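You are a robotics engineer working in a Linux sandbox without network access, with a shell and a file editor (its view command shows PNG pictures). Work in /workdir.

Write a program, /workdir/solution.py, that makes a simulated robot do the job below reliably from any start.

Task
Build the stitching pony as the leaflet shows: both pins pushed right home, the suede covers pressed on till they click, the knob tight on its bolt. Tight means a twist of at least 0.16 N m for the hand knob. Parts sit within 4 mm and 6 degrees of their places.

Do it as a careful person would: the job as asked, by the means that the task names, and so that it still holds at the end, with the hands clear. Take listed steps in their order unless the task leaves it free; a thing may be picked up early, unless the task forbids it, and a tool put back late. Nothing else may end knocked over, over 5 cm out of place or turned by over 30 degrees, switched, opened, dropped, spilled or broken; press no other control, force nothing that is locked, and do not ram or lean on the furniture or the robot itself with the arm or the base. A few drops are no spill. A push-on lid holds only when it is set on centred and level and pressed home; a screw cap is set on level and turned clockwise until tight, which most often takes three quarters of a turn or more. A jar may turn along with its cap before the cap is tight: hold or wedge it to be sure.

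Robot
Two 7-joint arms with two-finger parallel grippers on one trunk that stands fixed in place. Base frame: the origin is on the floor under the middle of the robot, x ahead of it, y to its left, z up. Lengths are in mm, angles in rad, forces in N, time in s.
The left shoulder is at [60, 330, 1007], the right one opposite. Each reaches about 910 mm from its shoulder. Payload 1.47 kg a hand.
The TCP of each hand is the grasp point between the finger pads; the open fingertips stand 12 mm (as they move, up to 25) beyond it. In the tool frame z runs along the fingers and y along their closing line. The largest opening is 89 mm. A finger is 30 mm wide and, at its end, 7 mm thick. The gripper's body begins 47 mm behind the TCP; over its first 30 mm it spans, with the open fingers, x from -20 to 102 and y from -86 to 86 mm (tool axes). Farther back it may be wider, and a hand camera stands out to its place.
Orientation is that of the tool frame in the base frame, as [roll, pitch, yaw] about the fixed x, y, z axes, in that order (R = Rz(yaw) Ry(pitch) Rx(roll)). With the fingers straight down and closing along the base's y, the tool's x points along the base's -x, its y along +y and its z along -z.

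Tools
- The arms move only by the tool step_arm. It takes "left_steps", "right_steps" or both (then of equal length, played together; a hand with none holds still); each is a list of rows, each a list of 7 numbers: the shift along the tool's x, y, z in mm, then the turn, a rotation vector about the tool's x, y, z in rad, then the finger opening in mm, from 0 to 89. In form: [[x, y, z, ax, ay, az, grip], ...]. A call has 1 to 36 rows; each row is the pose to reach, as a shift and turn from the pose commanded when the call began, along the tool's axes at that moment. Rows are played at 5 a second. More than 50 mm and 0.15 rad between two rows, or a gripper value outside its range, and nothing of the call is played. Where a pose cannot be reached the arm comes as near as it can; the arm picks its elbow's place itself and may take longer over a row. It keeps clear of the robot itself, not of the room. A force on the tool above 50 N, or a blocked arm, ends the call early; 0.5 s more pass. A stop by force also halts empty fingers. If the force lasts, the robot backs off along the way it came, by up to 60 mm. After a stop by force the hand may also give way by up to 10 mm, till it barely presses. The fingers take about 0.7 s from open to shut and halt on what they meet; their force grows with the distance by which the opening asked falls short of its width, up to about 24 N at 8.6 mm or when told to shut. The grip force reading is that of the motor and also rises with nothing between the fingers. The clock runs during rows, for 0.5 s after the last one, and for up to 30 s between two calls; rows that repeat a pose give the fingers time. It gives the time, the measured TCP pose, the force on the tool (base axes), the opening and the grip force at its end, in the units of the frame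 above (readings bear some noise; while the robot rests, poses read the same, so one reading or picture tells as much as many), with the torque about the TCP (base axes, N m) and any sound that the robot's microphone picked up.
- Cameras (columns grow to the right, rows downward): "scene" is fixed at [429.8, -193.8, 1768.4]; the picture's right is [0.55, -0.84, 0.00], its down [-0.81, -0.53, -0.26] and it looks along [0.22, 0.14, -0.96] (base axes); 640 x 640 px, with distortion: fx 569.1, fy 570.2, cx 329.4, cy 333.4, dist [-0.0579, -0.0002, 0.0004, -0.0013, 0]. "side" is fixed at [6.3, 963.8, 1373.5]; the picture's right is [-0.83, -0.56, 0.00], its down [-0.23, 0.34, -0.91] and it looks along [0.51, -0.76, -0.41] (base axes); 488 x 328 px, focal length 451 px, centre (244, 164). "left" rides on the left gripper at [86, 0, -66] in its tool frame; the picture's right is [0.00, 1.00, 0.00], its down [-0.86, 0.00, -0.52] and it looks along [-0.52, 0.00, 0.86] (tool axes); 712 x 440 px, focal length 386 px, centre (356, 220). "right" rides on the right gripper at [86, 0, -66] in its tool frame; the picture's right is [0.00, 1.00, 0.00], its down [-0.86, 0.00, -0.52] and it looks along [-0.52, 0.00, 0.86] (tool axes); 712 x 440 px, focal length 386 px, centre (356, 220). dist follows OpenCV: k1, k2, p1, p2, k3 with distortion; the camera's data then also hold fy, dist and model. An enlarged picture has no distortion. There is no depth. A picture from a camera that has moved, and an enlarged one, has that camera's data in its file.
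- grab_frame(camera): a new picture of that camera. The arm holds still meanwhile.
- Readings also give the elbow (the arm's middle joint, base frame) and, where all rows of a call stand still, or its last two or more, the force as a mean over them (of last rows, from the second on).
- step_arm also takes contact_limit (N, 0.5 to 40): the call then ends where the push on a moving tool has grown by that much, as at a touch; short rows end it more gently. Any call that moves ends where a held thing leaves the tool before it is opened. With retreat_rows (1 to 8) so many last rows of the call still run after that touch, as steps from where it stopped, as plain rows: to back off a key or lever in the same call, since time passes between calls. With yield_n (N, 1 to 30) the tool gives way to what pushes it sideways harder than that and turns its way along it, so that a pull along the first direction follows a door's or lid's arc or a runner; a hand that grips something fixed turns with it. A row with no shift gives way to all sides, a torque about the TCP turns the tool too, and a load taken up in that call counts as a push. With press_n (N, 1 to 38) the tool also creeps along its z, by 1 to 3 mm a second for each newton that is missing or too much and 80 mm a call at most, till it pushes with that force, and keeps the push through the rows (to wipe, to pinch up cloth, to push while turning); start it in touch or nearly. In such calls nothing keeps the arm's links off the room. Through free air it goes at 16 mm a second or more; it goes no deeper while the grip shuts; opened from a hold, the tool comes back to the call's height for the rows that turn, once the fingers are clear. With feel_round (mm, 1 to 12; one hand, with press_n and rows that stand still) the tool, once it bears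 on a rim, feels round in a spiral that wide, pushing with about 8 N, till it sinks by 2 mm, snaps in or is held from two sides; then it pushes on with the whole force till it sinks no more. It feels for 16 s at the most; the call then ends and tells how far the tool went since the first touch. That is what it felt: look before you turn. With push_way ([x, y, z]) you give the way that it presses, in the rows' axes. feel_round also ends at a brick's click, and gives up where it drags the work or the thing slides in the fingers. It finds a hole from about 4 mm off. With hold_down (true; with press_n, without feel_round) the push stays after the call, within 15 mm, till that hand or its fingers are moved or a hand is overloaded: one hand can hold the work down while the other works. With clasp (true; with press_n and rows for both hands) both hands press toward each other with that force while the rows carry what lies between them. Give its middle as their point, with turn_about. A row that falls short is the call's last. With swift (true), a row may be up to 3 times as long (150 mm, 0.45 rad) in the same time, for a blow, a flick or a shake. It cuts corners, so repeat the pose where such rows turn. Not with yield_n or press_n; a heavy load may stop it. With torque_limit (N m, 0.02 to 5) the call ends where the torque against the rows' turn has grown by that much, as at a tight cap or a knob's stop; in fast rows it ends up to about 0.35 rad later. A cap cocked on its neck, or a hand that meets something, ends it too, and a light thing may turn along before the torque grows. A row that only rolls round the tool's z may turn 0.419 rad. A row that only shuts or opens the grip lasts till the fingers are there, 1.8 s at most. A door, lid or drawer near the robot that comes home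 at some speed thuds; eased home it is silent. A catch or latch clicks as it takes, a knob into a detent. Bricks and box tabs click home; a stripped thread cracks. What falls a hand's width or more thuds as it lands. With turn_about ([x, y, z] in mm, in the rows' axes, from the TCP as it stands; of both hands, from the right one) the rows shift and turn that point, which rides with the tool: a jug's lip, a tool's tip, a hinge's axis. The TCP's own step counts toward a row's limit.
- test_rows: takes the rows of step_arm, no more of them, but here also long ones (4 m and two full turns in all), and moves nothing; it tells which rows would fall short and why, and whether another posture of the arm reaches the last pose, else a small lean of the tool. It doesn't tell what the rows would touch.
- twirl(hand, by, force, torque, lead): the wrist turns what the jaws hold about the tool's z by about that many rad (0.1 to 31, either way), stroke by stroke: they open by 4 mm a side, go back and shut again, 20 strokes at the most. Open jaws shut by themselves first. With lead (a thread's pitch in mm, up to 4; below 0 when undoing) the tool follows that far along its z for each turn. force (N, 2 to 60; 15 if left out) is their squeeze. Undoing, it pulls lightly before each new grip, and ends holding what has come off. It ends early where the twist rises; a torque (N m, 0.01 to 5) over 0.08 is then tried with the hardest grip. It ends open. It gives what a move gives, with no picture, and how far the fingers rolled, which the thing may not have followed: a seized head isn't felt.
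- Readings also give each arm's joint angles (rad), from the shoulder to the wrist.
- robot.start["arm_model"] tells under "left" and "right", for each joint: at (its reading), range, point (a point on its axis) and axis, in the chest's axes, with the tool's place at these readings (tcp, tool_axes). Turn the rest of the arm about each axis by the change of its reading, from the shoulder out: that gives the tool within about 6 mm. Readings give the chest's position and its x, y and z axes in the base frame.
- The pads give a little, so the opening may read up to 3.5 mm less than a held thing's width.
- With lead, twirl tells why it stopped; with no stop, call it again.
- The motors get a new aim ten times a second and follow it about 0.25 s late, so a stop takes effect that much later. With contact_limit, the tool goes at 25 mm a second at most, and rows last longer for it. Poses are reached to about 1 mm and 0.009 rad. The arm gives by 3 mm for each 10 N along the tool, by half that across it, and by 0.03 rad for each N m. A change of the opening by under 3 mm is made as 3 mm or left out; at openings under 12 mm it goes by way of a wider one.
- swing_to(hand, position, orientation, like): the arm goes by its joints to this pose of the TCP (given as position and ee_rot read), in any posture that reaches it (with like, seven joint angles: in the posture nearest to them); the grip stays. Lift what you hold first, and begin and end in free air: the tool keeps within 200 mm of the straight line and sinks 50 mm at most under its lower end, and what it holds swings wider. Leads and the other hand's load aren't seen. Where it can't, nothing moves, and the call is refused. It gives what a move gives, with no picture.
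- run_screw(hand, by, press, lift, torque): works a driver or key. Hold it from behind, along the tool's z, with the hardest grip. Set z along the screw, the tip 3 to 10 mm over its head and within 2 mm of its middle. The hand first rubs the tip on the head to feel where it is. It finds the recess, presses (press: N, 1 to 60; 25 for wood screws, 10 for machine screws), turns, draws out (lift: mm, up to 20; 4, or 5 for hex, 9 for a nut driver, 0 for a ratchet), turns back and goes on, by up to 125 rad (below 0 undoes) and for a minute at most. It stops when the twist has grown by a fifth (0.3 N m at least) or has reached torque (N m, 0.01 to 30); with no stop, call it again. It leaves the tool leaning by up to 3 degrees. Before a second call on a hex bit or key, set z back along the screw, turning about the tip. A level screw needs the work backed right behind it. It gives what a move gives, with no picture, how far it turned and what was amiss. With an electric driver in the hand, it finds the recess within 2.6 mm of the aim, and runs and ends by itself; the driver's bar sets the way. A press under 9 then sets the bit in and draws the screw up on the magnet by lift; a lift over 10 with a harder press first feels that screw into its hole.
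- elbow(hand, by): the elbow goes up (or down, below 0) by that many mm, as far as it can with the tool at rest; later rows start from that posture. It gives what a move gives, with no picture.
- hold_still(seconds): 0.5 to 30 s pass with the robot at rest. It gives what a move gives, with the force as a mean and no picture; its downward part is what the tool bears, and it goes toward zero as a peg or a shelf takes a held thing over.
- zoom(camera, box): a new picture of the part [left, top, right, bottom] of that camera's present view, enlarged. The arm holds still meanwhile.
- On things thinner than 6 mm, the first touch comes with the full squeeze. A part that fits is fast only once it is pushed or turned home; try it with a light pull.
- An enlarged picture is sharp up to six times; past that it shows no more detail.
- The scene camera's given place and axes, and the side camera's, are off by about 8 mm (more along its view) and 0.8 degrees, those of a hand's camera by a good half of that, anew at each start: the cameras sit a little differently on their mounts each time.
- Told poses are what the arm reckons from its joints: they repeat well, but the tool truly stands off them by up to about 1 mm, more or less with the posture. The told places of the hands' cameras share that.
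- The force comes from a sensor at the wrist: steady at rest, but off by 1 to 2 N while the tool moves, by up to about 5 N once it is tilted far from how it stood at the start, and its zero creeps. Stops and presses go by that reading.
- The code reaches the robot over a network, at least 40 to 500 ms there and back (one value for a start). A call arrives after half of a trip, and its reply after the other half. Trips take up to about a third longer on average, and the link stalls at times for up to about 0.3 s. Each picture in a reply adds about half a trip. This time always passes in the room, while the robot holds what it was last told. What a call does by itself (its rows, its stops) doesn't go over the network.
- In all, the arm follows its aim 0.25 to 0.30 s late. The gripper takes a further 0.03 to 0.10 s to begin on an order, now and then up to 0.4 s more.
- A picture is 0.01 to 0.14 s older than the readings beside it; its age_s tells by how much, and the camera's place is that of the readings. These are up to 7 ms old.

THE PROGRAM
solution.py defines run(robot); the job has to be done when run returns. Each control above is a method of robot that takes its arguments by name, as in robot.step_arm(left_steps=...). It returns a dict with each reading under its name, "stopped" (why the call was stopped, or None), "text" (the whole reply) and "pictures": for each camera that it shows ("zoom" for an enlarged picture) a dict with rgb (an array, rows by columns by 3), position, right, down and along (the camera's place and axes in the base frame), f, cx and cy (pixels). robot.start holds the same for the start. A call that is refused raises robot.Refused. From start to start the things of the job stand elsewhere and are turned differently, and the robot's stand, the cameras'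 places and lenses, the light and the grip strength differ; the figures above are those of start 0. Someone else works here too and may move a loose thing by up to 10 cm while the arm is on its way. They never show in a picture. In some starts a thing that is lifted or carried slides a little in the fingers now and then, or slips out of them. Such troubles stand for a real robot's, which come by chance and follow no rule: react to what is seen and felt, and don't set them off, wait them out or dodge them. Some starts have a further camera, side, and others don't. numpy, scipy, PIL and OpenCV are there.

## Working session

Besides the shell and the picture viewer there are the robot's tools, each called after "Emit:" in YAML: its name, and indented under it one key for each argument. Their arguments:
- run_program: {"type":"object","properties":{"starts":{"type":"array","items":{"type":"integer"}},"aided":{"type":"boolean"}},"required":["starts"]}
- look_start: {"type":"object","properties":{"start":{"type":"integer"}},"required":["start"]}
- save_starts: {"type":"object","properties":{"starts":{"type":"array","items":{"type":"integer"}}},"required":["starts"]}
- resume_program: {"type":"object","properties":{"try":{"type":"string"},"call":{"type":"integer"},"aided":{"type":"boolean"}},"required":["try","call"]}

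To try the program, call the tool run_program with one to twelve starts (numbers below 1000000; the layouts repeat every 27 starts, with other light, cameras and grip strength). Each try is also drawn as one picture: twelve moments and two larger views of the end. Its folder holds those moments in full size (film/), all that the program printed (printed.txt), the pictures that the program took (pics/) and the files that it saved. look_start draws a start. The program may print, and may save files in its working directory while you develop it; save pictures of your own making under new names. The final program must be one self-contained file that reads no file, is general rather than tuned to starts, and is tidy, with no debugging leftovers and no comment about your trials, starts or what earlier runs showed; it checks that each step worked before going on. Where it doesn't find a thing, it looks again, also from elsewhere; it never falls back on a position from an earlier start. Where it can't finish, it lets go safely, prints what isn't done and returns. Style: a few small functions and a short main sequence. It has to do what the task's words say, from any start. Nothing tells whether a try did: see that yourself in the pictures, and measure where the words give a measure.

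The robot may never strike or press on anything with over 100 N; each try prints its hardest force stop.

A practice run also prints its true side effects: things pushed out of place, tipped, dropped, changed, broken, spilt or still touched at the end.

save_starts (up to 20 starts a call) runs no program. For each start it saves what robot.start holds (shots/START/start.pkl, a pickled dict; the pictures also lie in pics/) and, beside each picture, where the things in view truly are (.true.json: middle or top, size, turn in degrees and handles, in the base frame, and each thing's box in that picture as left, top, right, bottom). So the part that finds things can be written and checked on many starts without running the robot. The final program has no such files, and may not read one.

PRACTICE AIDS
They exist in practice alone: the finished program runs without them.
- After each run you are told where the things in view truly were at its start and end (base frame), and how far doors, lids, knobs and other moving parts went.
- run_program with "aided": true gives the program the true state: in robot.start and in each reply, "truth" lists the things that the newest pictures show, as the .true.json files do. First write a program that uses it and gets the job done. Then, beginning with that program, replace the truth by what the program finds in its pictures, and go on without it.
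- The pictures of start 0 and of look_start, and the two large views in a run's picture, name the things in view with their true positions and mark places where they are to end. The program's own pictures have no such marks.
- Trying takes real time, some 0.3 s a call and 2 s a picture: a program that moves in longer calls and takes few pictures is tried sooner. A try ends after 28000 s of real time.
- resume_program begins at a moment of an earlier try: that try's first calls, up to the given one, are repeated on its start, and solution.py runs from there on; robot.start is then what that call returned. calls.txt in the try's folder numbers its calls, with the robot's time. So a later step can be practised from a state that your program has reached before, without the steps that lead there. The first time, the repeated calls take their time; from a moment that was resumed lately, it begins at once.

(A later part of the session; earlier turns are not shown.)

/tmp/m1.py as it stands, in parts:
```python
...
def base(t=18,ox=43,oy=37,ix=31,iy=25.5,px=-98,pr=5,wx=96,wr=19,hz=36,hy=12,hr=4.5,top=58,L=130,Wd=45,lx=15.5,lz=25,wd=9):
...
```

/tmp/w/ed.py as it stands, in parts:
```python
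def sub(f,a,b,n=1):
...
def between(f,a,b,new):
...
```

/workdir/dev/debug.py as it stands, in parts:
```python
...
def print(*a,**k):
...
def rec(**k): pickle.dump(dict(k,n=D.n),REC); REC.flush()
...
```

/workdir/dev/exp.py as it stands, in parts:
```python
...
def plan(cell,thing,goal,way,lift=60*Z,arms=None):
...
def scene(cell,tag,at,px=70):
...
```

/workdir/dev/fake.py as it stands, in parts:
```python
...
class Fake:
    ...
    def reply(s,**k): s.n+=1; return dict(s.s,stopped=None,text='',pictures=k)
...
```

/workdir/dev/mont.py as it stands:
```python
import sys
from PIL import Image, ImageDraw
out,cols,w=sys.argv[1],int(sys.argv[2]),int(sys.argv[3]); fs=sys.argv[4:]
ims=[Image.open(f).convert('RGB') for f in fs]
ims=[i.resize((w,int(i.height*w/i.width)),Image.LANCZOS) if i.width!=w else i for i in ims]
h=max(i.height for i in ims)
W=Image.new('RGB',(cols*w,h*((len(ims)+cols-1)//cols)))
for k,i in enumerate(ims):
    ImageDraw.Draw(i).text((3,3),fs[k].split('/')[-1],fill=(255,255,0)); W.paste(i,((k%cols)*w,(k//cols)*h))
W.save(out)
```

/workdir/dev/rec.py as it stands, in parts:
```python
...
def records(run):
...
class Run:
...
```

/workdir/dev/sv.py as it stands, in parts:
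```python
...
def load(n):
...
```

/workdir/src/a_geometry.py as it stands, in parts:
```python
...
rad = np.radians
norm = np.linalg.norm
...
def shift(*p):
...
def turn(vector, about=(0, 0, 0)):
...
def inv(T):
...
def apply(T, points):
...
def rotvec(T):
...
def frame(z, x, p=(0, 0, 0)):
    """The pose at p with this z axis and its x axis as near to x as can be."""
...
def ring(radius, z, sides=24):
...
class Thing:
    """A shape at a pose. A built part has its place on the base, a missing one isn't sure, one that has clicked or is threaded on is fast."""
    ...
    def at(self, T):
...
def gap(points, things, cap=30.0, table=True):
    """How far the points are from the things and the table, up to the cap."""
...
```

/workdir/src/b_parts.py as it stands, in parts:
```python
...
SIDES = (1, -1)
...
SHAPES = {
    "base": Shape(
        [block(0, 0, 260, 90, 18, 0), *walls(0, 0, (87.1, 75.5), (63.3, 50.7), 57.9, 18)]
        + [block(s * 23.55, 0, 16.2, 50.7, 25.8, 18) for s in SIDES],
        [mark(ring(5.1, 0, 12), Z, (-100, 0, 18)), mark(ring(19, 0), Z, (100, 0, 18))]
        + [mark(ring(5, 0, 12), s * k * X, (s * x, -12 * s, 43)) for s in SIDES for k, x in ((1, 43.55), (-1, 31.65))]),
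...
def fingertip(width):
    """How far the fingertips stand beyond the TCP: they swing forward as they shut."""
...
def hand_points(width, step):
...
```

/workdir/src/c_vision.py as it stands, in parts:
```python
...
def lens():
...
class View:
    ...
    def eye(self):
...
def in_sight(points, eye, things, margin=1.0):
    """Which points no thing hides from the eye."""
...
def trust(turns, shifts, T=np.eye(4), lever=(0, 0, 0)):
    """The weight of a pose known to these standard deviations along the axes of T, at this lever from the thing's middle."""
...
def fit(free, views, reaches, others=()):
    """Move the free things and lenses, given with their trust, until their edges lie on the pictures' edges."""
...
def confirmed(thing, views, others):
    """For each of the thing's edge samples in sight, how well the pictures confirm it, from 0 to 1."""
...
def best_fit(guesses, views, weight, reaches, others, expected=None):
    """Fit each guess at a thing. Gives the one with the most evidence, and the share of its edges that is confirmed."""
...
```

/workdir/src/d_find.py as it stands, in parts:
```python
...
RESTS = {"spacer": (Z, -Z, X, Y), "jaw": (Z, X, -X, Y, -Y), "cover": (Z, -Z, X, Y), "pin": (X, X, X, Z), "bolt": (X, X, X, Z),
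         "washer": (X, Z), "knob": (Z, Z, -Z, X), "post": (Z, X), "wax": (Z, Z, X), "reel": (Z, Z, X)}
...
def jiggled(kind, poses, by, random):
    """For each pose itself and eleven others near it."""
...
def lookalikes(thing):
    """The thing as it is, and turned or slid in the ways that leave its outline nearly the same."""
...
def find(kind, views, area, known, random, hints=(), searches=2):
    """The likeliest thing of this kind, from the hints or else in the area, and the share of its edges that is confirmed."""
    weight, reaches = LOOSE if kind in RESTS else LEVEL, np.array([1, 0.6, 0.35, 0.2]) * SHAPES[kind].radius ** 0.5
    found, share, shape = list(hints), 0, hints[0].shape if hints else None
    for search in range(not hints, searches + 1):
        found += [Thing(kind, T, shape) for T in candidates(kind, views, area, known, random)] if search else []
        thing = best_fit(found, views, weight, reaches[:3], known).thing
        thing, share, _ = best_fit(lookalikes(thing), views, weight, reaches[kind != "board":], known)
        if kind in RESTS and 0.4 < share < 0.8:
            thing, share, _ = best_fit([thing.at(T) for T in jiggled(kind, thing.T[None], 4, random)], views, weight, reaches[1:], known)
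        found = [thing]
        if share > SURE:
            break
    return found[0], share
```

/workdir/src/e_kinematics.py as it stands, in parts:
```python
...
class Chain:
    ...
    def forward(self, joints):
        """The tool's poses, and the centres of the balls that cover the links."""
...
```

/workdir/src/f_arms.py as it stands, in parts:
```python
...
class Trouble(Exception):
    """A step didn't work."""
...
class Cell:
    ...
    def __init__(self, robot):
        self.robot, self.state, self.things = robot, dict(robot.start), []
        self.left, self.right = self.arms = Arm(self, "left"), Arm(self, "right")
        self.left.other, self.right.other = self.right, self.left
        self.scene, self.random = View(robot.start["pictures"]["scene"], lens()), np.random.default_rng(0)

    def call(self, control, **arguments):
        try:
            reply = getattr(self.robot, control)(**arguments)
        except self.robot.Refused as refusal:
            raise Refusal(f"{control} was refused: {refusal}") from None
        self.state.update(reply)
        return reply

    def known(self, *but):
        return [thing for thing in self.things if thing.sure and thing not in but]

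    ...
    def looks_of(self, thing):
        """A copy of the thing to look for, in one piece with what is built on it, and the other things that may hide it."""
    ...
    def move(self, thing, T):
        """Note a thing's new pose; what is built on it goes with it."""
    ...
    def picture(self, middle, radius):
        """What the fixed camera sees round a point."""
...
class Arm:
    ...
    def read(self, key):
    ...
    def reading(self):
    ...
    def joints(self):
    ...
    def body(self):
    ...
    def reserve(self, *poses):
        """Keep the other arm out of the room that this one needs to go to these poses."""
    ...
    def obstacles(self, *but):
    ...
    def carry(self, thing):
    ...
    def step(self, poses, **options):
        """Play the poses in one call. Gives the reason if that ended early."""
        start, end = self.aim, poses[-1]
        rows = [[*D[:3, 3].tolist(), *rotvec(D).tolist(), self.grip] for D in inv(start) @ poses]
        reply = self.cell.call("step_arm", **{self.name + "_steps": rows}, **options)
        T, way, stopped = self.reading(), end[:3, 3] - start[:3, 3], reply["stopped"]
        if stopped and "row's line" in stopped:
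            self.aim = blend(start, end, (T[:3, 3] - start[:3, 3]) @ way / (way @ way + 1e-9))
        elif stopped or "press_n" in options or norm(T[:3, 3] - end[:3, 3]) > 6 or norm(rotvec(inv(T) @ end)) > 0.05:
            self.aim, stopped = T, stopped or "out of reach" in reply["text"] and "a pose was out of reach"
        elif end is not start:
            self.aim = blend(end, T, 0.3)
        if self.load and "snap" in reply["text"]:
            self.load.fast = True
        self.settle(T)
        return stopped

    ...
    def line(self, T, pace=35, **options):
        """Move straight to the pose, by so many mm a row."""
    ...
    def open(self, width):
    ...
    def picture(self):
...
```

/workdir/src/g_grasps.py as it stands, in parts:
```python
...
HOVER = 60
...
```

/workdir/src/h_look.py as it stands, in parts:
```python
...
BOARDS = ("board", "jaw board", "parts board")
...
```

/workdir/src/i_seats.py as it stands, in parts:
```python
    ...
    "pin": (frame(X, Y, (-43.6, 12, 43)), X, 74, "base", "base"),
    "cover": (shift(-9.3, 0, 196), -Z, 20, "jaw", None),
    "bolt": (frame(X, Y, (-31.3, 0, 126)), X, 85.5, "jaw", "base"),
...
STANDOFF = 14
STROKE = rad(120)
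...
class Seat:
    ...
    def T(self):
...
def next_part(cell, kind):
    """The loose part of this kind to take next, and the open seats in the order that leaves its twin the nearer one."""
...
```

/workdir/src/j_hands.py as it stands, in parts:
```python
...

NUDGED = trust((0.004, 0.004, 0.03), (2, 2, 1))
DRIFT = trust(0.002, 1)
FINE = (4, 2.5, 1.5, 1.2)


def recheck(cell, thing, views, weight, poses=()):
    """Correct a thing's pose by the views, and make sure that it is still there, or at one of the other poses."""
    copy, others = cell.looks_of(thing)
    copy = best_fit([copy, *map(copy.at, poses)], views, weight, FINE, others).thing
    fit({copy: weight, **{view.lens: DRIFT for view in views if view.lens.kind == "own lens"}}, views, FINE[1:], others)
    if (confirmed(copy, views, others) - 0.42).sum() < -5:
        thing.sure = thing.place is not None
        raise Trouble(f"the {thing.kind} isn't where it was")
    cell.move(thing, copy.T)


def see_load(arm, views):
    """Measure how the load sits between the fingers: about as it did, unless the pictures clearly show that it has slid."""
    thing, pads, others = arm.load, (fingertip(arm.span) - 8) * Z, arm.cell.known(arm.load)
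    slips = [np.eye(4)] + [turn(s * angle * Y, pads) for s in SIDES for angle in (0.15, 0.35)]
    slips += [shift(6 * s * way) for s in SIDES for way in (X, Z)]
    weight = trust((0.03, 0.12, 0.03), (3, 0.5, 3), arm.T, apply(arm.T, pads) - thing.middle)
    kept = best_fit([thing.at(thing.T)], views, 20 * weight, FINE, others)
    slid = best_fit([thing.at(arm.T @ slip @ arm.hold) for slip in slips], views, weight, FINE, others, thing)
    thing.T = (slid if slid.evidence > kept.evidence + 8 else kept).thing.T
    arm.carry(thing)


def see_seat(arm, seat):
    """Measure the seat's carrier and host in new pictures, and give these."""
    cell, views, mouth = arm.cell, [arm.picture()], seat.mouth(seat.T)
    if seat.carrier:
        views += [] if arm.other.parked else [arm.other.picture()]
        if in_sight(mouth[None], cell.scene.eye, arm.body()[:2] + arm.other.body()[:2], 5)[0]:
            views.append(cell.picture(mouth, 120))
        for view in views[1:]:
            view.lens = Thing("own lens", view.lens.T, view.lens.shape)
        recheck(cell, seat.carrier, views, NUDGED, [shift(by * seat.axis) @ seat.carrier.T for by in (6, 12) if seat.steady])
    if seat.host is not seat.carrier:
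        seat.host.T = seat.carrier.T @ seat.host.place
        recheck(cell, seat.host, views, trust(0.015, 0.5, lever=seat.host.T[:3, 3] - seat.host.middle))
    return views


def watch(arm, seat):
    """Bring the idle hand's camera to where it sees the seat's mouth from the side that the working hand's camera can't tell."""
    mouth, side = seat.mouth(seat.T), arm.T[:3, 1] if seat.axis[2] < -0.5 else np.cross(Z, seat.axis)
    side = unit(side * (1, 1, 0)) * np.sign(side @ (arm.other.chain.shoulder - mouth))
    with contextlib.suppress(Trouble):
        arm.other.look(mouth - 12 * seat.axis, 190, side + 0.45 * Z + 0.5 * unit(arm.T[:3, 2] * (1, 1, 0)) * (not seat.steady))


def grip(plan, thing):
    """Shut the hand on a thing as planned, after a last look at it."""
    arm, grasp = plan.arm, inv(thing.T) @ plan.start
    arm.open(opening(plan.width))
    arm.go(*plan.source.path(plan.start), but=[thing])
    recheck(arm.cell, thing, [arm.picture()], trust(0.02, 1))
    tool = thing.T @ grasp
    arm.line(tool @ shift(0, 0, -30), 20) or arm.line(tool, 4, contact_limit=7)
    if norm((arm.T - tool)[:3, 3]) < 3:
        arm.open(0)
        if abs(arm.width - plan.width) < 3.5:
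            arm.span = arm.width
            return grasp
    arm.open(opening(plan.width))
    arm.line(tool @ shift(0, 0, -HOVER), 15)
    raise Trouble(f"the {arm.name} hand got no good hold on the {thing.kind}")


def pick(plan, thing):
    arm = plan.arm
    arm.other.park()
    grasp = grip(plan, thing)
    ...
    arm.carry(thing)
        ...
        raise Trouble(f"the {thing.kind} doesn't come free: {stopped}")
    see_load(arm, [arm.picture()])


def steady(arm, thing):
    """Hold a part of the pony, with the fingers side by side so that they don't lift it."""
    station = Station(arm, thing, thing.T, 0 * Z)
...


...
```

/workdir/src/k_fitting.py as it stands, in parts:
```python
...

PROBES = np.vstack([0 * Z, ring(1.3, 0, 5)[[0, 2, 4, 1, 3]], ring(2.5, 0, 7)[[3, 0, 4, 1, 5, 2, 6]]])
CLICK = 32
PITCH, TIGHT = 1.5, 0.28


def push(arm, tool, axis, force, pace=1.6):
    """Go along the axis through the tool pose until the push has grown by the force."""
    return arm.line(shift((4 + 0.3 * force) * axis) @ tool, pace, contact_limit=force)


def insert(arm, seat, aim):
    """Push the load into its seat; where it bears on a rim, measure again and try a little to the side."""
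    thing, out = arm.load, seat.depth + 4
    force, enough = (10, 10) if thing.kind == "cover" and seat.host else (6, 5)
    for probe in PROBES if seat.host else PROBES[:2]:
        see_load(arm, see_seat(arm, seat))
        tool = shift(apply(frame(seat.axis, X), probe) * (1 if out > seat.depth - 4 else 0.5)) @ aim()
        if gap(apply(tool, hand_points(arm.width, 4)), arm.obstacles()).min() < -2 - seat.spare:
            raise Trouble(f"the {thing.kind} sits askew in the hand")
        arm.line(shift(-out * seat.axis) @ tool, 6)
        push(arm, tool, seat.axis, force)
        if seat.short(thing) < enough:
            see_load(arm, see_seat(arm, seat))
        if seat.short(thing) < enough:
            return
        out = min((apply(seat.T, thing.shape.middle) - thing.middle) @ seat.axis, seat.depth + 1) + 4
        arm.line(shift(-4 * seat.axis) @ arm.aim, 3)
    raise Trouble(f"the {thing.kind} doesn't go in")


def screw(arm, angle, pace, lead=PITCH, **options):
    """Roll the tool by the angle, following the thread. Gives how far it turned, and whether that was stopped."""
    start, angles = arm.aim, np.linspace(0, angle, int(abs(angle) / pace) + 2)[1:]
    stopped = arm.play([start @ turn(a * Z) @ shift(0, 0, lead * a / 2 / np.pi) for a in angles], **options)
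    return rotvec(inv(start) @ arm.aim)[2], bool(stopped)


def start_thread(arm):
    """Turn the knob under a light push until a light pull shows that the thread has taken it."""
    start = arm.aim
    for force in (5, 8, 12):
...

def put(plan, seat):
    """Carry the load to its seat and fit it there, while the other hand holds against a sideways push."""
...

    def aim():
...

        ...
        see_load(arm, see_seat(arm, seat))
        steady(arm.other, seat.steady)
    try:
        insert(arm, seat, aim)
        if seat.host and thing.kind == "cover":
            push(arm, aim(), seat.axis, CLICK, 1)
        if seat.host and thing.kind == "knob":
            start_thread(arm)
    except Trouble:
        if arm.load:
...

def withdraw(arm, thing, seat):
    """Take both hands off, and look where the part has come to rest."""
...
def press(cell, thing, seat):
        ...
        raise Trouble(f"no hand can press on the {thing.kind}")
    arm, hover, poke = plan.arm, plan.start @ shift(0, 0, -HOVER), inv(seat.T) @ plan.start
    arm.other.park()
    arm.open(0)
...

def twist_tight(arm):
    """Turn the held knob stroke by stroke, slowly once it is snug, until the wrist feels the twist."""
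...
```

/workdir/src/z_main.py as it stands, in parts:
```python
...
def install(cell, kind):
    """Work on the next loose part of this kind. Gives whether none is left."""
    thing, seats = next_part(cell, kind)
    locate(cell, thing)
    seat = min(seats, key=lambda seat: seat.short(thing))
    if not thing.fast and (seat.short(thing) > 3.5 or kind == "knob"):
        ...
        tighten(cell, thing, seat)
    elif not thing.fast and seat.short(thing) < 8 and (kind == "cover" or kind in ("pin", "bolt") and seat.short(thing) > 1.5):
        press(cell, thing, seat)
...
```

```bash
cd /workdir && cp -r src dev/old/src_1100
cat > /tmp/w/e1.py <<'EOF'
exec(open('/workdir/dev/ed.py').read())
# find: jiggle all lookalikes in close views
sub('d_find.py','''        if kind in RESTS and 0.4 < share < 0.8:
            thing, share, _ = best_fit([thing.at(T) for T in jiggled(kind, thing.T[None], 4, random)], views, weight, reaches[1:], known)
''','''        if kind in RESTS and 0.4 < share and (share < 0.8 or len(views) < 3):
            poses = np.array([each.T for each in (lookalikes(thing) if len(views) < 3 else [thing])])
            thing, share, _ = best_fit(list(map(thing.at, jiggled(kind, poses, 4, random))), views, weight, reaches[1:], known)
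''')
# snaps, and the other arm's aim after a stop
sub('f_arms.py','self.robot, self.state, self.things = robot, dict(robot.start), []','self.robot, self.state, self.things, self.snapping = robot, dict(robot.start), [], None')
sub('f_arms.py','''        self.state.update(reply)
        return reply
''','''        self.state.update(reply)
        if self.snapping and "heard: snap" in reply["text"]:
            self.snapping.fast = True
        return reply
''')
sub('f_arms.py','''        if self.load and "snap" in reply["text"]:
            self.load.fast = True
''','''        if reply["stopped"]:
            self.other.aim = self.other.reading()
''')
sub('i_seats.py','shift(-9.3, 0, 196)','shift(-9.3, 0, 196.5)')
sub('i_seats.py',', 126))',', 125))',0)
between('j_hands.py','NUDGED','def watch','''NUDGED = trust((0.004, 0.004, 0.03), (2, 2, 1))
DRIFT = trust(0.003, 1.5)
FINE = (4, 2.5, 1.5, 1.2)


def recheck(cell, thing, views, weight, poses=()):
    """Correct a thing's pose by the views, and make sure that it is still there, or at one of the other poses."""
    copy, others = cell.looks_of(thing)
    copy = best_fit([copy, *map(copy.at, poses)], views, weight, FINE, others).thing
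    lenses = {view.lens: DRIFT for view in views if view.lens.kind == "own lens" and thing.kind in ("base", *BOARDS)}
    fit({copy: weight, **lenses}, views, (6, *FINE) if lenses else FINE[1:], others)
    if (confirmed(copy, views, others) - 0.42).sum() < -5:
        thing.sure = thing.place is not None
        raise Trouble(f"the {thing.kind} isn't where it was")
    cell.move(thing, copy.T)


def see_load(arm, views, seat):
    """Measure how the load sits between the fingers: about as it did, unless the pictures clearly show that it has slid."""
    thing, pads, others = arm.load, (fingertip(arm.span) - 8) * Z, arm.cell.known(arm.load)
    slips = [np.eye(4)] + [turn(s * angle * Y, pads) for s in SIDES for angle in (0.15, 0.35)]
    slips += [shift(6 * s * way) for s in SIDES for way in (X, Z)]
    skew = 0.003 if thing.kind in ("spacer", "jaw", "cover") else 0.03
    weight = trust((skew, 0.12, skew), (3, 0.5, 3), arm.T, apply(arm.T, pads) - thing.middle)
    kept = best_fit([thing.at(thing.T)], views, 20 * weight, FINE, others)
    slid = best_fit([thing.at(arm.T @ slip @ arm.hold) for slip in slips], views, weight, FINE, others, thing)
    possible = seat.short(slid.thing) < np.inf or gap(apply(slid.thing.T, thing.shape.skin), others).min() > -3
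    thing.T = (slid if possible and slid.evidence > kept.evidence + (8 if len(views) > 1 else 30) else kept).thing.T
    arm.carry(thing)


def see_seat(arm, seat):
    """Measure the seat's carrier and host in new pictures, and give these."""
    cell, views, mouth = arm.cell, [arm.picture()], seat.mouth(seat.T)
    if seat.carrier:
        views += [] if arm.other.parked else [arm.other.picture()]
        if in_sight(mouth[None], cell.scene.eye, arm.body()[:2] + arm.other.body()[:2], 5)[0]:
            views.append(cell.picture(mouth, 120))
        for view in views[1:]:
            view.lens = Thing("own lens", view.lens.T, view.lens.shape)
        recheck(cell, seat.carrier, views, NUDGED, [shift(by * seat.axis) @ seat.carrier.T for by in (6, 12) if seat.steady])
    if seat.host is not seat.carrier:
        host, play = seat.host, 2 if seat.host.kind == "bolt" else 1
        host.T = seat.carrier.T @ host.place
        slides = [host.T @ shift(-by * Z) for by in (4, 8, 12) if host.kind == "bolt" and arm.other.span is None]
        recheck(cell, host, views, trust(0.015 * play, 0.5 * play, lever=host.T[:3, 3] - host.middle), slides)
    return views


''')
sub('j_hands.py','''    see_load(arm, [arm.picture()])
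''','')
sub('j_hands.py','''    grip(plan, thing)
    arm.reserve(arm.T)
''','''    grip(plan, thing)
    arm.reserve(arm.T)
    if thing.kind == "bolt":
        home = arm.cell.base.T @ thing.place
        arm.line(shift((0.5 - (inv(home) @ thing.T)[2, 3]) * home[:3, 2]) @ arm.aim, 2)
''')
sub('j_hands.py','''so that they don't lift it."""''','''so that they don't lift it. The bolt is held right home."""''')
between('k_fitting.py','PROBES','def put(','''PROBES = np.vstack([0 * Z, ring(1.3, 0, 5)[[0, 2, 4, 1, 3]], ring(2.5, 0, 7)[[3, 0, 4, 1, 5, 2, 6]]])
TWISTS = rad([0, 5, -5, 10, -10, 15, -15, 20, -20, 25, -25, 30, -30])
ENOUGH = {"pin": 20, "cover": 10, "bolt": 9, "knob": 6}  # how far a part that has gone in may still stand out, if not 5 mm
FIRM = 35
PITCH, TIGHT = 1.5, 0.28


def push(arm, tool, axis, force, pace=1.6):
    """Go along the axis through the tool pose until the push has grown by the force. A hand that gives way to it is sent back."""
    anchor = arm.other.aim
    if arm.line(shift((4 + 0.3 * force) * axis) @ tool, pace, contact_limit=force) and arm.other.span is not None:
        arm.other.line(anchor, 2)


def click(arm, thing, tool, axis, reach):
    """Push on past the tool pose, bit by bit, until the part clicks or the push is firm. Gives whether it came to that."""
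    for depth in range(6, reach, 3):
        if arm.line(shift(depth * axis) @ tool, 1.5) or thing.fast or -arm.read("force") @ axis > FIRM:
            return True


def screw(arm, angle, pace, lead=PITCH, **options):
    """Roll the tool by the angle, following the thread. Gives how far it turned, and whether that was stopped."""
    start, angles = arm.aim, np.linspace(0, angle, int(abs(angle) / pace) + 2)[1:]
    stopped = arm.play([start @ turn(a * Z) @ shift(0, 0, lead * a / 2 / np.pi) for a in angles], **options)
    return rotvec(inv(start) @ arm.aim)[2], bool(stopped)


def start_thread(arm, idle):
    """Turn the knob under a light push. Gives whether a light pull then shows that the thread has taken it."""
    turned, _ = screw(arm, STROKE, 0.2, press_n=5)
    arm.line(arm.aim @ shift(0, 0, -13), 1.5)
    arm.load.fast = (arm.read("force") - idle) @ arm.T[:3, 2] > 3
    if arm.load.fast:
        arm.line(arm.aim @ shift(0, 0, 8), 2)
    else:
        screw(arm, -turned, 0.3)
    return arm.load.fast


def insert(arm, seat, aim):
    """Push the load into its seat; where it bears on a rim, measure again and try a little to the side."""
    thing, short, twists = arm.load, seat.depth, iter(TWISTS)
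    enough, force = (ENOUGH.get(thing.kind, 5), 10 if thing.kind == "cover" else 6) if seat.host else (5, 6)
    for probe in PROBES[:2 if not seat.host else 6 if thing.kind == "cover" else None]:
        see_load(arm, see_seat(arm, seat), seat)
        deep = short < seat.depth - 20
        twist = turn(next(twists) * seat.axis, seat.T[:3, 3]) if thing.kind == "bolt" and deep else np.eye(4)
        tool = shift(apply(frame(seat.axis, X), probe) / (1 + deep)) @ twist @ aim()
        leeway = enough - 3 if seat.host and thing.kind in ("pin", "bolt") else seat.spare
        if gap(apply(shift(-leeway * seat.axis) @ tool, hand_points(arm.width, 4)), arm.obstacles()).min() < -2:
            raise Trouble(f"the {thing.kind} sits askew in the hand")
        arm.line(shift(-(short + 4) * seat.axis) @ tool, 6)
        idle = arm.read("force")
        push(arm, tool, seat.axis, force)
        if seat.short(thing) < enough:
            see_load(arm, see_seat(arm, seat), seat)
        if seat.short(thing) < enough and not (seat.steady and thing.kind == "knob" and not start_thread(arm, idle)):
            return
        short = min((apply(seat.T, thing.shape.middle) - thing.middle) @ seat.axis, seat.depth + 1)
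        arm.line(shift(-4 * seat.axis) @ arm.aim, 3)
    raise Trouble(f"the {thing.kind} doesn't go in")


''')
sub('k_fitting.py','''        see_load(arm, see_seat(arm, seat))
        steady(''','''        see_load(arm, see_seat(arm, seat), seat)
        steady(''')
sub('k_fitting.py','''            push(arm, aim(), seat.axis, CLICK, 1)
        if seat.host and thing.kind == "knob":
            start_thread(arm)
''','''            click(arm, thing, aim(), seat.axis, 22)
''')
between('k_fitting.py','    see_seat(arm, seat)\n    arm.line(shift(-STANDOFF','def twist_tight','''    see_seat(arm, seat)
    tool = seat.T @ poke
    before = shift(-(STANDOFF + max(short, 0)) * seat.axis) @ tool
    arm.line(before, 15)
    push(arm, tool, seat.axis, 10, 1)
    firm = thing.kind == "cover" and click(arm, thing, tool, seat.axis, 34)
    arm.line(before, 5)
    arm.line(hover, 15)
    arm.reserve()
    withdraw(arm, thing, seat)
    thing.fast = thing.fast or bool(firm) and seat.short(thing) < 3.5


''')
sub('k_fitting.py','''    arm, hover, poke = plan.arm, plan.start @ shift(0, 0, -HOVER), inv(seat.T) @ plan.start
''','''    arm, hover, poke, short = plan.arm, plan.start @ shift(0, 0, -HOVER), inv(seat.T) @ plan.start, seat.short(thing)
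''')
sub('k_fitting.py','''    steady(arm.other, seat.steady)
    station = seat.station(arm, knob, T=knob.T)
''','''    steady(arm.other, seat.steady)
    station = seat.station(arm, knob, T=knob.T)
''')
sub('z_main.py','''    thing, seats = next_part(cell, kind)
''','''    thing, seats = next_part(cell, kind)
    cell.snapping = thing if kind == "cover" else None
''')
sub('z_main.py','''seat.short(thing) < 8 and (kind == "cover" or kind in ("pin", "bolt") and seat.short(thing) > 1.5):''','''(kind == "cover" or kind in ("pin", "bolt") and seat.short(thing) > 1.5) and seat.short(thing) < ENOUGH[kind] + 3:''')
EOF
python3 /tmp/w/e1.py && grep -h "heard" runs/036_start*/log.txt | sed 's/.*> //' | sort | uniq -c; python3 - <<'EOF'
import pickle
f=open('/workdir/runs/036_start9/rec.pkl','rb'); import collections; c=collections.Counter()
while 1:
    try: r=pickle.load(f)
    except EOFError: break
    if r['what']=='move' and r['stopped']: c[r['stopped'][:200]]+=1
for k,v in c.most_common(4): print(v,k)
EOF
```

```text
     15 heard: snap
      1 heard: thud
7 stopped in row 6 (right hand): the force on the tool changed by as much as was asked; the commanded pose now lies on the row's line, as far along as the tool got
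5 stopped in row 5 (right hand): the force on the tool changed by as much as was asked; the commanded pose now lies on the row's line, as far along as the tool got
2 stopped in row 7 (right hand): the force on the tool changed by as much as was asked; the commanded pose now lies on the row's line, as far along as the tool got
2 stopped in row 9 (right hand): the force on the tool changed by as much as was asked; the commanded pose now lies on the row's line, as far along as the tool got
```

```bash
cd /workdir && cat > /tmp/w/o1.py <<'EOF'
exec(open('/workdir/dev/rec.py').read())
import sys
np.set_printoptions(precision=0,suppress=True,linewidth=200)
for run in sys.argv[1:]:
  recs=records(run); ck=pickle.load(open(sorted(glob.glob(f'/workdir/runs/{run}/ck*.pkl'))[0],'rb'))
  front=min(apply(T,SHAPES[k].corners)[:,0].min() for k,T,*_ in ck['things'] if 'board' in k); low=[]; hi=[]
  for r in recs:
    if r['what']=='move':
        s=r['state']
        for a in('left','right'):
            if s[a+'_finger_force']>8 and 3<s[a+'_width']<80 and r['control']=='swing_to' and r['args']['hand']==a:
                p=np.array(s[a+'_position']); hi.append(p[2]-740)
                if p[0]<front+20: low.append((r['n'],int(p[0]-front),int(p[2]-740)))
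  print(run,'front',round(front),low,'heights',np.percentile(hi,[50,90,100]))
  # jumps of things
  last={}
  for r in recs:
    for x in r.get('truth',[]):
        if x['name'] in('pony base','jaw board','pony jaw board','pony parts board'):
            c=np.array(x['centre'])
            if x['name'] in last and norm(c-last[x['name']])>3.5 and 'board' in x['name']: print('   ',r['n'],x['name'],c-last[x['name']])
            if x['name'] not in last or norm(c-last[x['name']])>3.5: last[x['name']]=c
EOF
python3 /tmp/w/o1.py 036_start{0,1,4,6,9,14,17}; grep -n -B3 -A3 thud runs/036_start*/log.txt | cut -c1-200
```

```text
036_start0 front 530 [(369, -57, 321), (664, -249, 336), (665, -39, 262), (853, -51, 180), (894, -98, 163), (927, 12, 145), (970, -11, 85), (971, 17, 94), (1004, -10, 99), (1005, -73, 213), (1047, -47, 98), (1048, -108, 147), (1080, 4, 134), (1098, -20, 74), (1099, 11, 82), (1132, -15, 92), (1133, -80, 203), (1147, -24, 70), (1148, -94, 170), (1149, -26, 74), (1182, 5, 131), (1232, -98, 171), (1233, -50, 149), (1248, -31, 61), (1249, -101, 161), (1250, -35, 100), (1284, -3, 115), (1285, 16, 159)] heights [132. 269. 438.]
036_start1 front 505 [(518, 2, 309)] heights [183. 256. 310.]
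036_start4 front 359 [(556, -19, 141), (557, 1, 62), (730, 6, 268), (761, 9, 314), (763, 16, 61), (884, 9, 267)] heights [130. 257. 427.]
036_start6 front 505 [(130, 3, 216), (131, -11, 329), (322, 14, 361), (353, -33, 353), (446, -46, 357), (491, -95, 166), (492, -101, 124), (493, -71, 192), (494, -33, 346), (536, -50, 103), (537, -104, 174), (567, -152, 126), (568, -131, 121), (569, -80, 200), (570, -33, 347), (718, -15, 164), (719, -1, 116), (759, -27, 318), (795, -27, 352)] heights [165. 348. 362.]
036_start9 front 414 [(310, -56, 322), (635, -2, 83), (636, -43, 149), (865, -24, 215), (866, -135, 337), (906, 16, 318), (940, 19, 352)] heights [146. 320. 352.]
036_start14 front 499 [(374, -127, 313), (761, 19, 127), (804, -48, 115), (805, -110, 171), (834, -144, 143), (835, -137, 123), (836, -88, 197), (837, -26, 346), (880, -60, 84), (881, -116, 95), (882, -147, 228), (883, -219, 338), (884, -11, 329), (885, -28, 278), (938, -24, 345), (939, -104, 114), (940, -159, 73), (941, -165, 203), (942, -219, 336), (976, 16, 292), (977, -219, 336), (978, -115, 217), (979, -66, 137), (980, -63, 167), (981, -23, 345), (995, -24, 344), (996, -104, 116), (997, -159, 77), (998, -166, 206), (999, -219, 337), (1054, -26, 346), (1055, -107, 112), (1056, -163, 70), (1057, -167, 201), (1058, -219, 337), (1142, -60, 84), (1143, -116, 95), (1144, -147, 228), (1145, -219, 337), (1146, 14, 254)] heights [152. 337. 376.]
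    128 jaw board [ 5. -1.  0.]
    488 pony parts board [ 1. -5.  0.]
    583 pony parts board [ 1. -4.  0.]
036_start17 front 523 [(131, -242, 336), (132, 8, 378), (466, -1, 217)] heights [184. 328. 384.]
runs/036_start7/log.txt-687-[1004 1491s c173]    REFUSED swing_to was refused: it found no way there; nothing moved
runs/036_start7/log.txt-688-[1005 1493s c173]      > right hand out of reach, approached as far as the arm can: row 4 (row 4: the arm would meet the other arm; short by 16.0 mm and 0.0 rad)
runs/036_start7/log.txt-689-[1006 1494s c173]     > right hand out of reach, approached as far as the arm can: row 2 (row 2: the arm would meet the other arm; short by 6.0 mm and 0.0 rad)
runs/036_start7/log.txt:690:[1007 1495s c173]     > heard: thud
runs/036_start7/log.txt-691-[1012 1505s c173] LOCATE base
runs/036_start7/log.txt-692-[1017 1512s c174]  REFUSED swing_to was refused: it found no way there; nothing moved
runs/036_start7/log.txt-693-[1018 1516s c174]  swing right ended 0.4 rad, 67 mm off
```

```bash
cd /workdir && cat > /tmp/w/o2.py <<'EOF'
exec(open('/workdir/dev/rec.py').read())
import sys,re
np.set_printoptions(precision=0,suppress=True,linewidth=200)
for run in sys.argv[1:]:
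  R=Run(run); c=R.cell; log=open(f'/workdir/runs/{run}/log.txt').read()
  ns=[int(m) for m in re.findall(r'\[(\d+) \S+ \S+\] +> \w+ hand out of reach.*other arm',log)]
  print(run,'refused',log.count('REFUSED'),'of',sum(r['what']=='move' and r['control']=='swing_to' for r in R.recs),collections.Counter(re.findall(r'out of reach.*?\(row \d+: ([a-z ]+)',log)))
  for r in R.recs:
    if r['what']=='move' and r['n'] in ns:
        c.state.update(r['state'])
        for a in c.arms: a.T=a.reading()
        a=c.left if 'left_steps' in r['args'] else c.right; tools,balls=a.chain.forward(a.joints[None]); o=a.other.body()
        print('  ',r['n'],a.name,'hand to arm/palm/fingers',[int(gap(carry(tools,hand_points(a.width,8)),[x],200,False).min()) for x in o],'links to',[int((gap(balls,[x],200,False)-Chain.RADII).min()) for x in o],a.T[:3,3],a.other.T[:3,3])
EOF
python3 /tmp/w/o2.py 036_start{0,1,4,6,7,9,14,17}; sed -n 672,690p runs/036_start7/log.txt | cut -c1-170
```

```text
036_start0 refused 2 of 449 Counter()
036_start1 refused 0 of 265 Counter()
036_start4 refused 3 of 452 Counter()
036_start6 refused 2 of 282 Counter()
036_start7 refused 16 of 315 Counter({'the arm would meet the other arm': 4, 'the arm would meet the robot': 1})
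   649 right hand to arm/palm/fingers [200, 119, 73] links to [-8, 59, 121] [ 574. -162.  906.] [ 379. -116.  985.]
   650 right hand to arm/palm/fingers [200, 119, 73] links to [-8, 59, 120] [ 574. -162.  904.] [ 379. -116.  985.]
   1005 right hand to arm/palm/fingers [200, 154, 135] links to [-7, 11, 80] [ 628. -114.  948.] [ 380.  -93. 1063.]
   1006 right hand to arm/palm/fingers [200, 153, 135] links to [-7, 11, 79] [ 628. -114.  946.] [ 380.  -93. 1063.]
036_start9 refused 6 of 308 Counter({'the arm would meet the other arm': 2})
   471 left hand to arm/palm/fingers [85, 46, 67] links to [75, 121, 135] [ 349. -158.  893.] [ 512. -196.  884.]
   472 left hand to arm/palm/fingers [84, 46, 67] links to [75, 120, 135] [ 350. -158.  894.] [ 512. -196.  884.]
036_start14 refused 3 of 478 Counter()
036_start17 refused 0 of 257 Counter()
[988 1468s c171]   load cover tool d [0.1 0.  0. ] r [ 0.   0.5 -0. ] share 0.79/269 2 views true[-1.   0.5  0.2]
[990 1472s c171]     > stopped in row 6 (right hand): CONTACT
[990 1472s c171]   push 10 short 24.9 side [ 0.7  1.  -0. ] F [-0.2 -0.1  0. ] w 54.8 stopped
[993 1473s c172]   recheck base d[-0.1 -0.   0.1] r[ 0.  0. -0.] share 0.81/1412 2 views true[-2.  -0.5  0.7]
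[993 1473s c172]   recheck jaw d[-0.  0. -0.] r[ 0. -0.  0.] share 0.86/341 2 views true[-2.7 -1.   0.7]
[993 1473s c172]   load cover tool d [-0.2 -0.   0.1] r [ 0.  -0.4  0. ] share 0.82/271 2 views true[-0.5 -0.1  0.5]
[995 1478s c172]     > stopped in row 9 (right hand): CONTACT
[995 1478s c172]   push 10 short 20.8 side [ 0.6  0.6 -0. ] F [-0.3 -0.5 -0.3] w 54.8 stopped
[997 1480s c172] PRINT Starting this step afresh: the cover doesn't go in
[997 1480s c172] CLEAR_HANDS
[999 1484s c172]  REFUSED swing_to was refused: it found no way there; nothing moved
[1000 1485s c172]    > left hand out of reach, approached as far as the arm can: row 2 (row 2: the arm would meet the robot's body; short by 10.0 mm and 0.052 rad)
[1001 1488s c172]  SET_DOWN
[1001 1488s c173]   PUT cover STAGE [ 660.1 -151.4  740. ] up[0. 0. 1.]
[1002 1488s c173]    REFUSED swing_to was refused: it found no way there; nothing moved
[1004 1491s c173]    REFUSED swing_to was refused: it found no way there; nothing moved
[1005 1493s c173]      > right hand out of reach, approached as far as the arm can: row 4 (row 4: the arm would meet the other arm; short by 16.0 mm and 0.0 rad)
[1006 1494s c173]     > right hand out of reach, approached as far as the arm can: row 2 (row 2: the arm would meet the other arm; short by 6.0 mm and 0.0 rad)
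[1007 1495s c173]     > heard: thud
```

```bash
cd /workdir && cat > /tmp/w/o3.py <<'EOF'
exec(open('/workdir/dev/rec.py').read())
import sys,re
np.set_printoptions(precision=0,suppress=True,linewidth=200)
R=Run('036_start7'); c=R.cell
for r in R.recs:
    if r['n'] in (998,1000) and r['what']=='move':
        c.state.update(r['state']); a=c.left; a.T=a.reading()
        print(r['n'],np.degrees(a.joints),a.chain.forward(a.joints)[1].round().tolist(),a.T[:3,3],a.T[:3,2]*10)
    if r['n']==999: print(r['args'])
# least distances seen to the trunk axis in all runs
for run in '0 1 4 6 7 9 14 17'.split():
    P=[]
    for r in records('036_start'+run):
        if r['what']=='move':
            for a in c.arms: P.append(a.chain.forward(np.array(r['state'][a.name+'_joint angles']))[1][2:])
    P=np.vstack(P); P=P[np.abs(P[:,1])<200]; k=P[:,0].argsort()[:1]; print(run,P[k])
EOF
python3 /tmp/w/o3.py; python3 dev/mont.py /tmp/m.jpg 2 900 start0/pics/000_side.png start0/pics/000_scene.png
```

```text
998 [-42. -40. 102. 106. -36.  66.  49.] [[17.0, 291.0, 1076.0], [-30.0, 248.0, 1153.0], [-30.0, 171.0, 1244.0], [-72.0, 150.0, 1206.0], [-29.0, 63.0, 1256.0], [23.0, 8.0, 1229.0], [73.0, -37.0, 1231.0], [123.0, -83.0, 1227.0], [165.0, -127.0, 1206.0], [54.0, -32.0, 1185.0], [89.0, -74.0, 1144.0], [131.0, -118.0, 1123.0], [148.0, -123.0, 1164.0], [170.0, -156.0, 1152.0], [173.0, -192.0, 1147.0], [212.0, -175.0, 1133.0]] [ 387.  -98. 1070.] [ 9.  4. -3.]
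{'hand': 'left', 'position': [343.7052353067436, -53.342842969523886, 1042.7308453561204], 'like': [-0.6203158948661034, -1.012024483850312, 1.7682122105157962, 1.9807741652500437, -0.6371007218893516, 1.2782452129492259, 1.0721829538910217], 'orientation': [-1.5129489383141124, -0.6663089078467759, -1.0566438608067055]}
1000 [-41. -42. 102. 107. -37.  67.  51.] [[15.0, 290.0, 1074.0], [-36.0, 246.0, 1148.0], [-39.0, 166.0, 1237.0], [-80.0, 147.0, 1197.0], [-39.0, 58.0, 1245.0], [13.0, 4.0, 1217.0], [63.0, -41.0, 1218.0], [112.0, -88.0, 1214.0], [155.0, -131.0, 1191.0], [45.0, -34.0, 1172.0], [81.0, -75.0, 1131.0], [123.0, -119.0, 1108.0], [139.0, -125.0, 1150.0], [162.0, -157.0, 1137.0], [165.0, -194.0, 1130.0], [204.0, -175.0, 1118.0]] [ 380.  -93. 1063.] [ 9.  4. -3.]
0 [[   3.  -89. 1175.]]
1 [[ 160.  182. 1280.]]
4 [[  84. -177. 1283.]]
6 [[ -95. -134. 1172.]]
7 [[-175.  196. 1136.]]
9 [[  38. -178. 1264.]]
14 [[-136. -131. 1114.]]
17 [[  87. -194. 1243.]]
```

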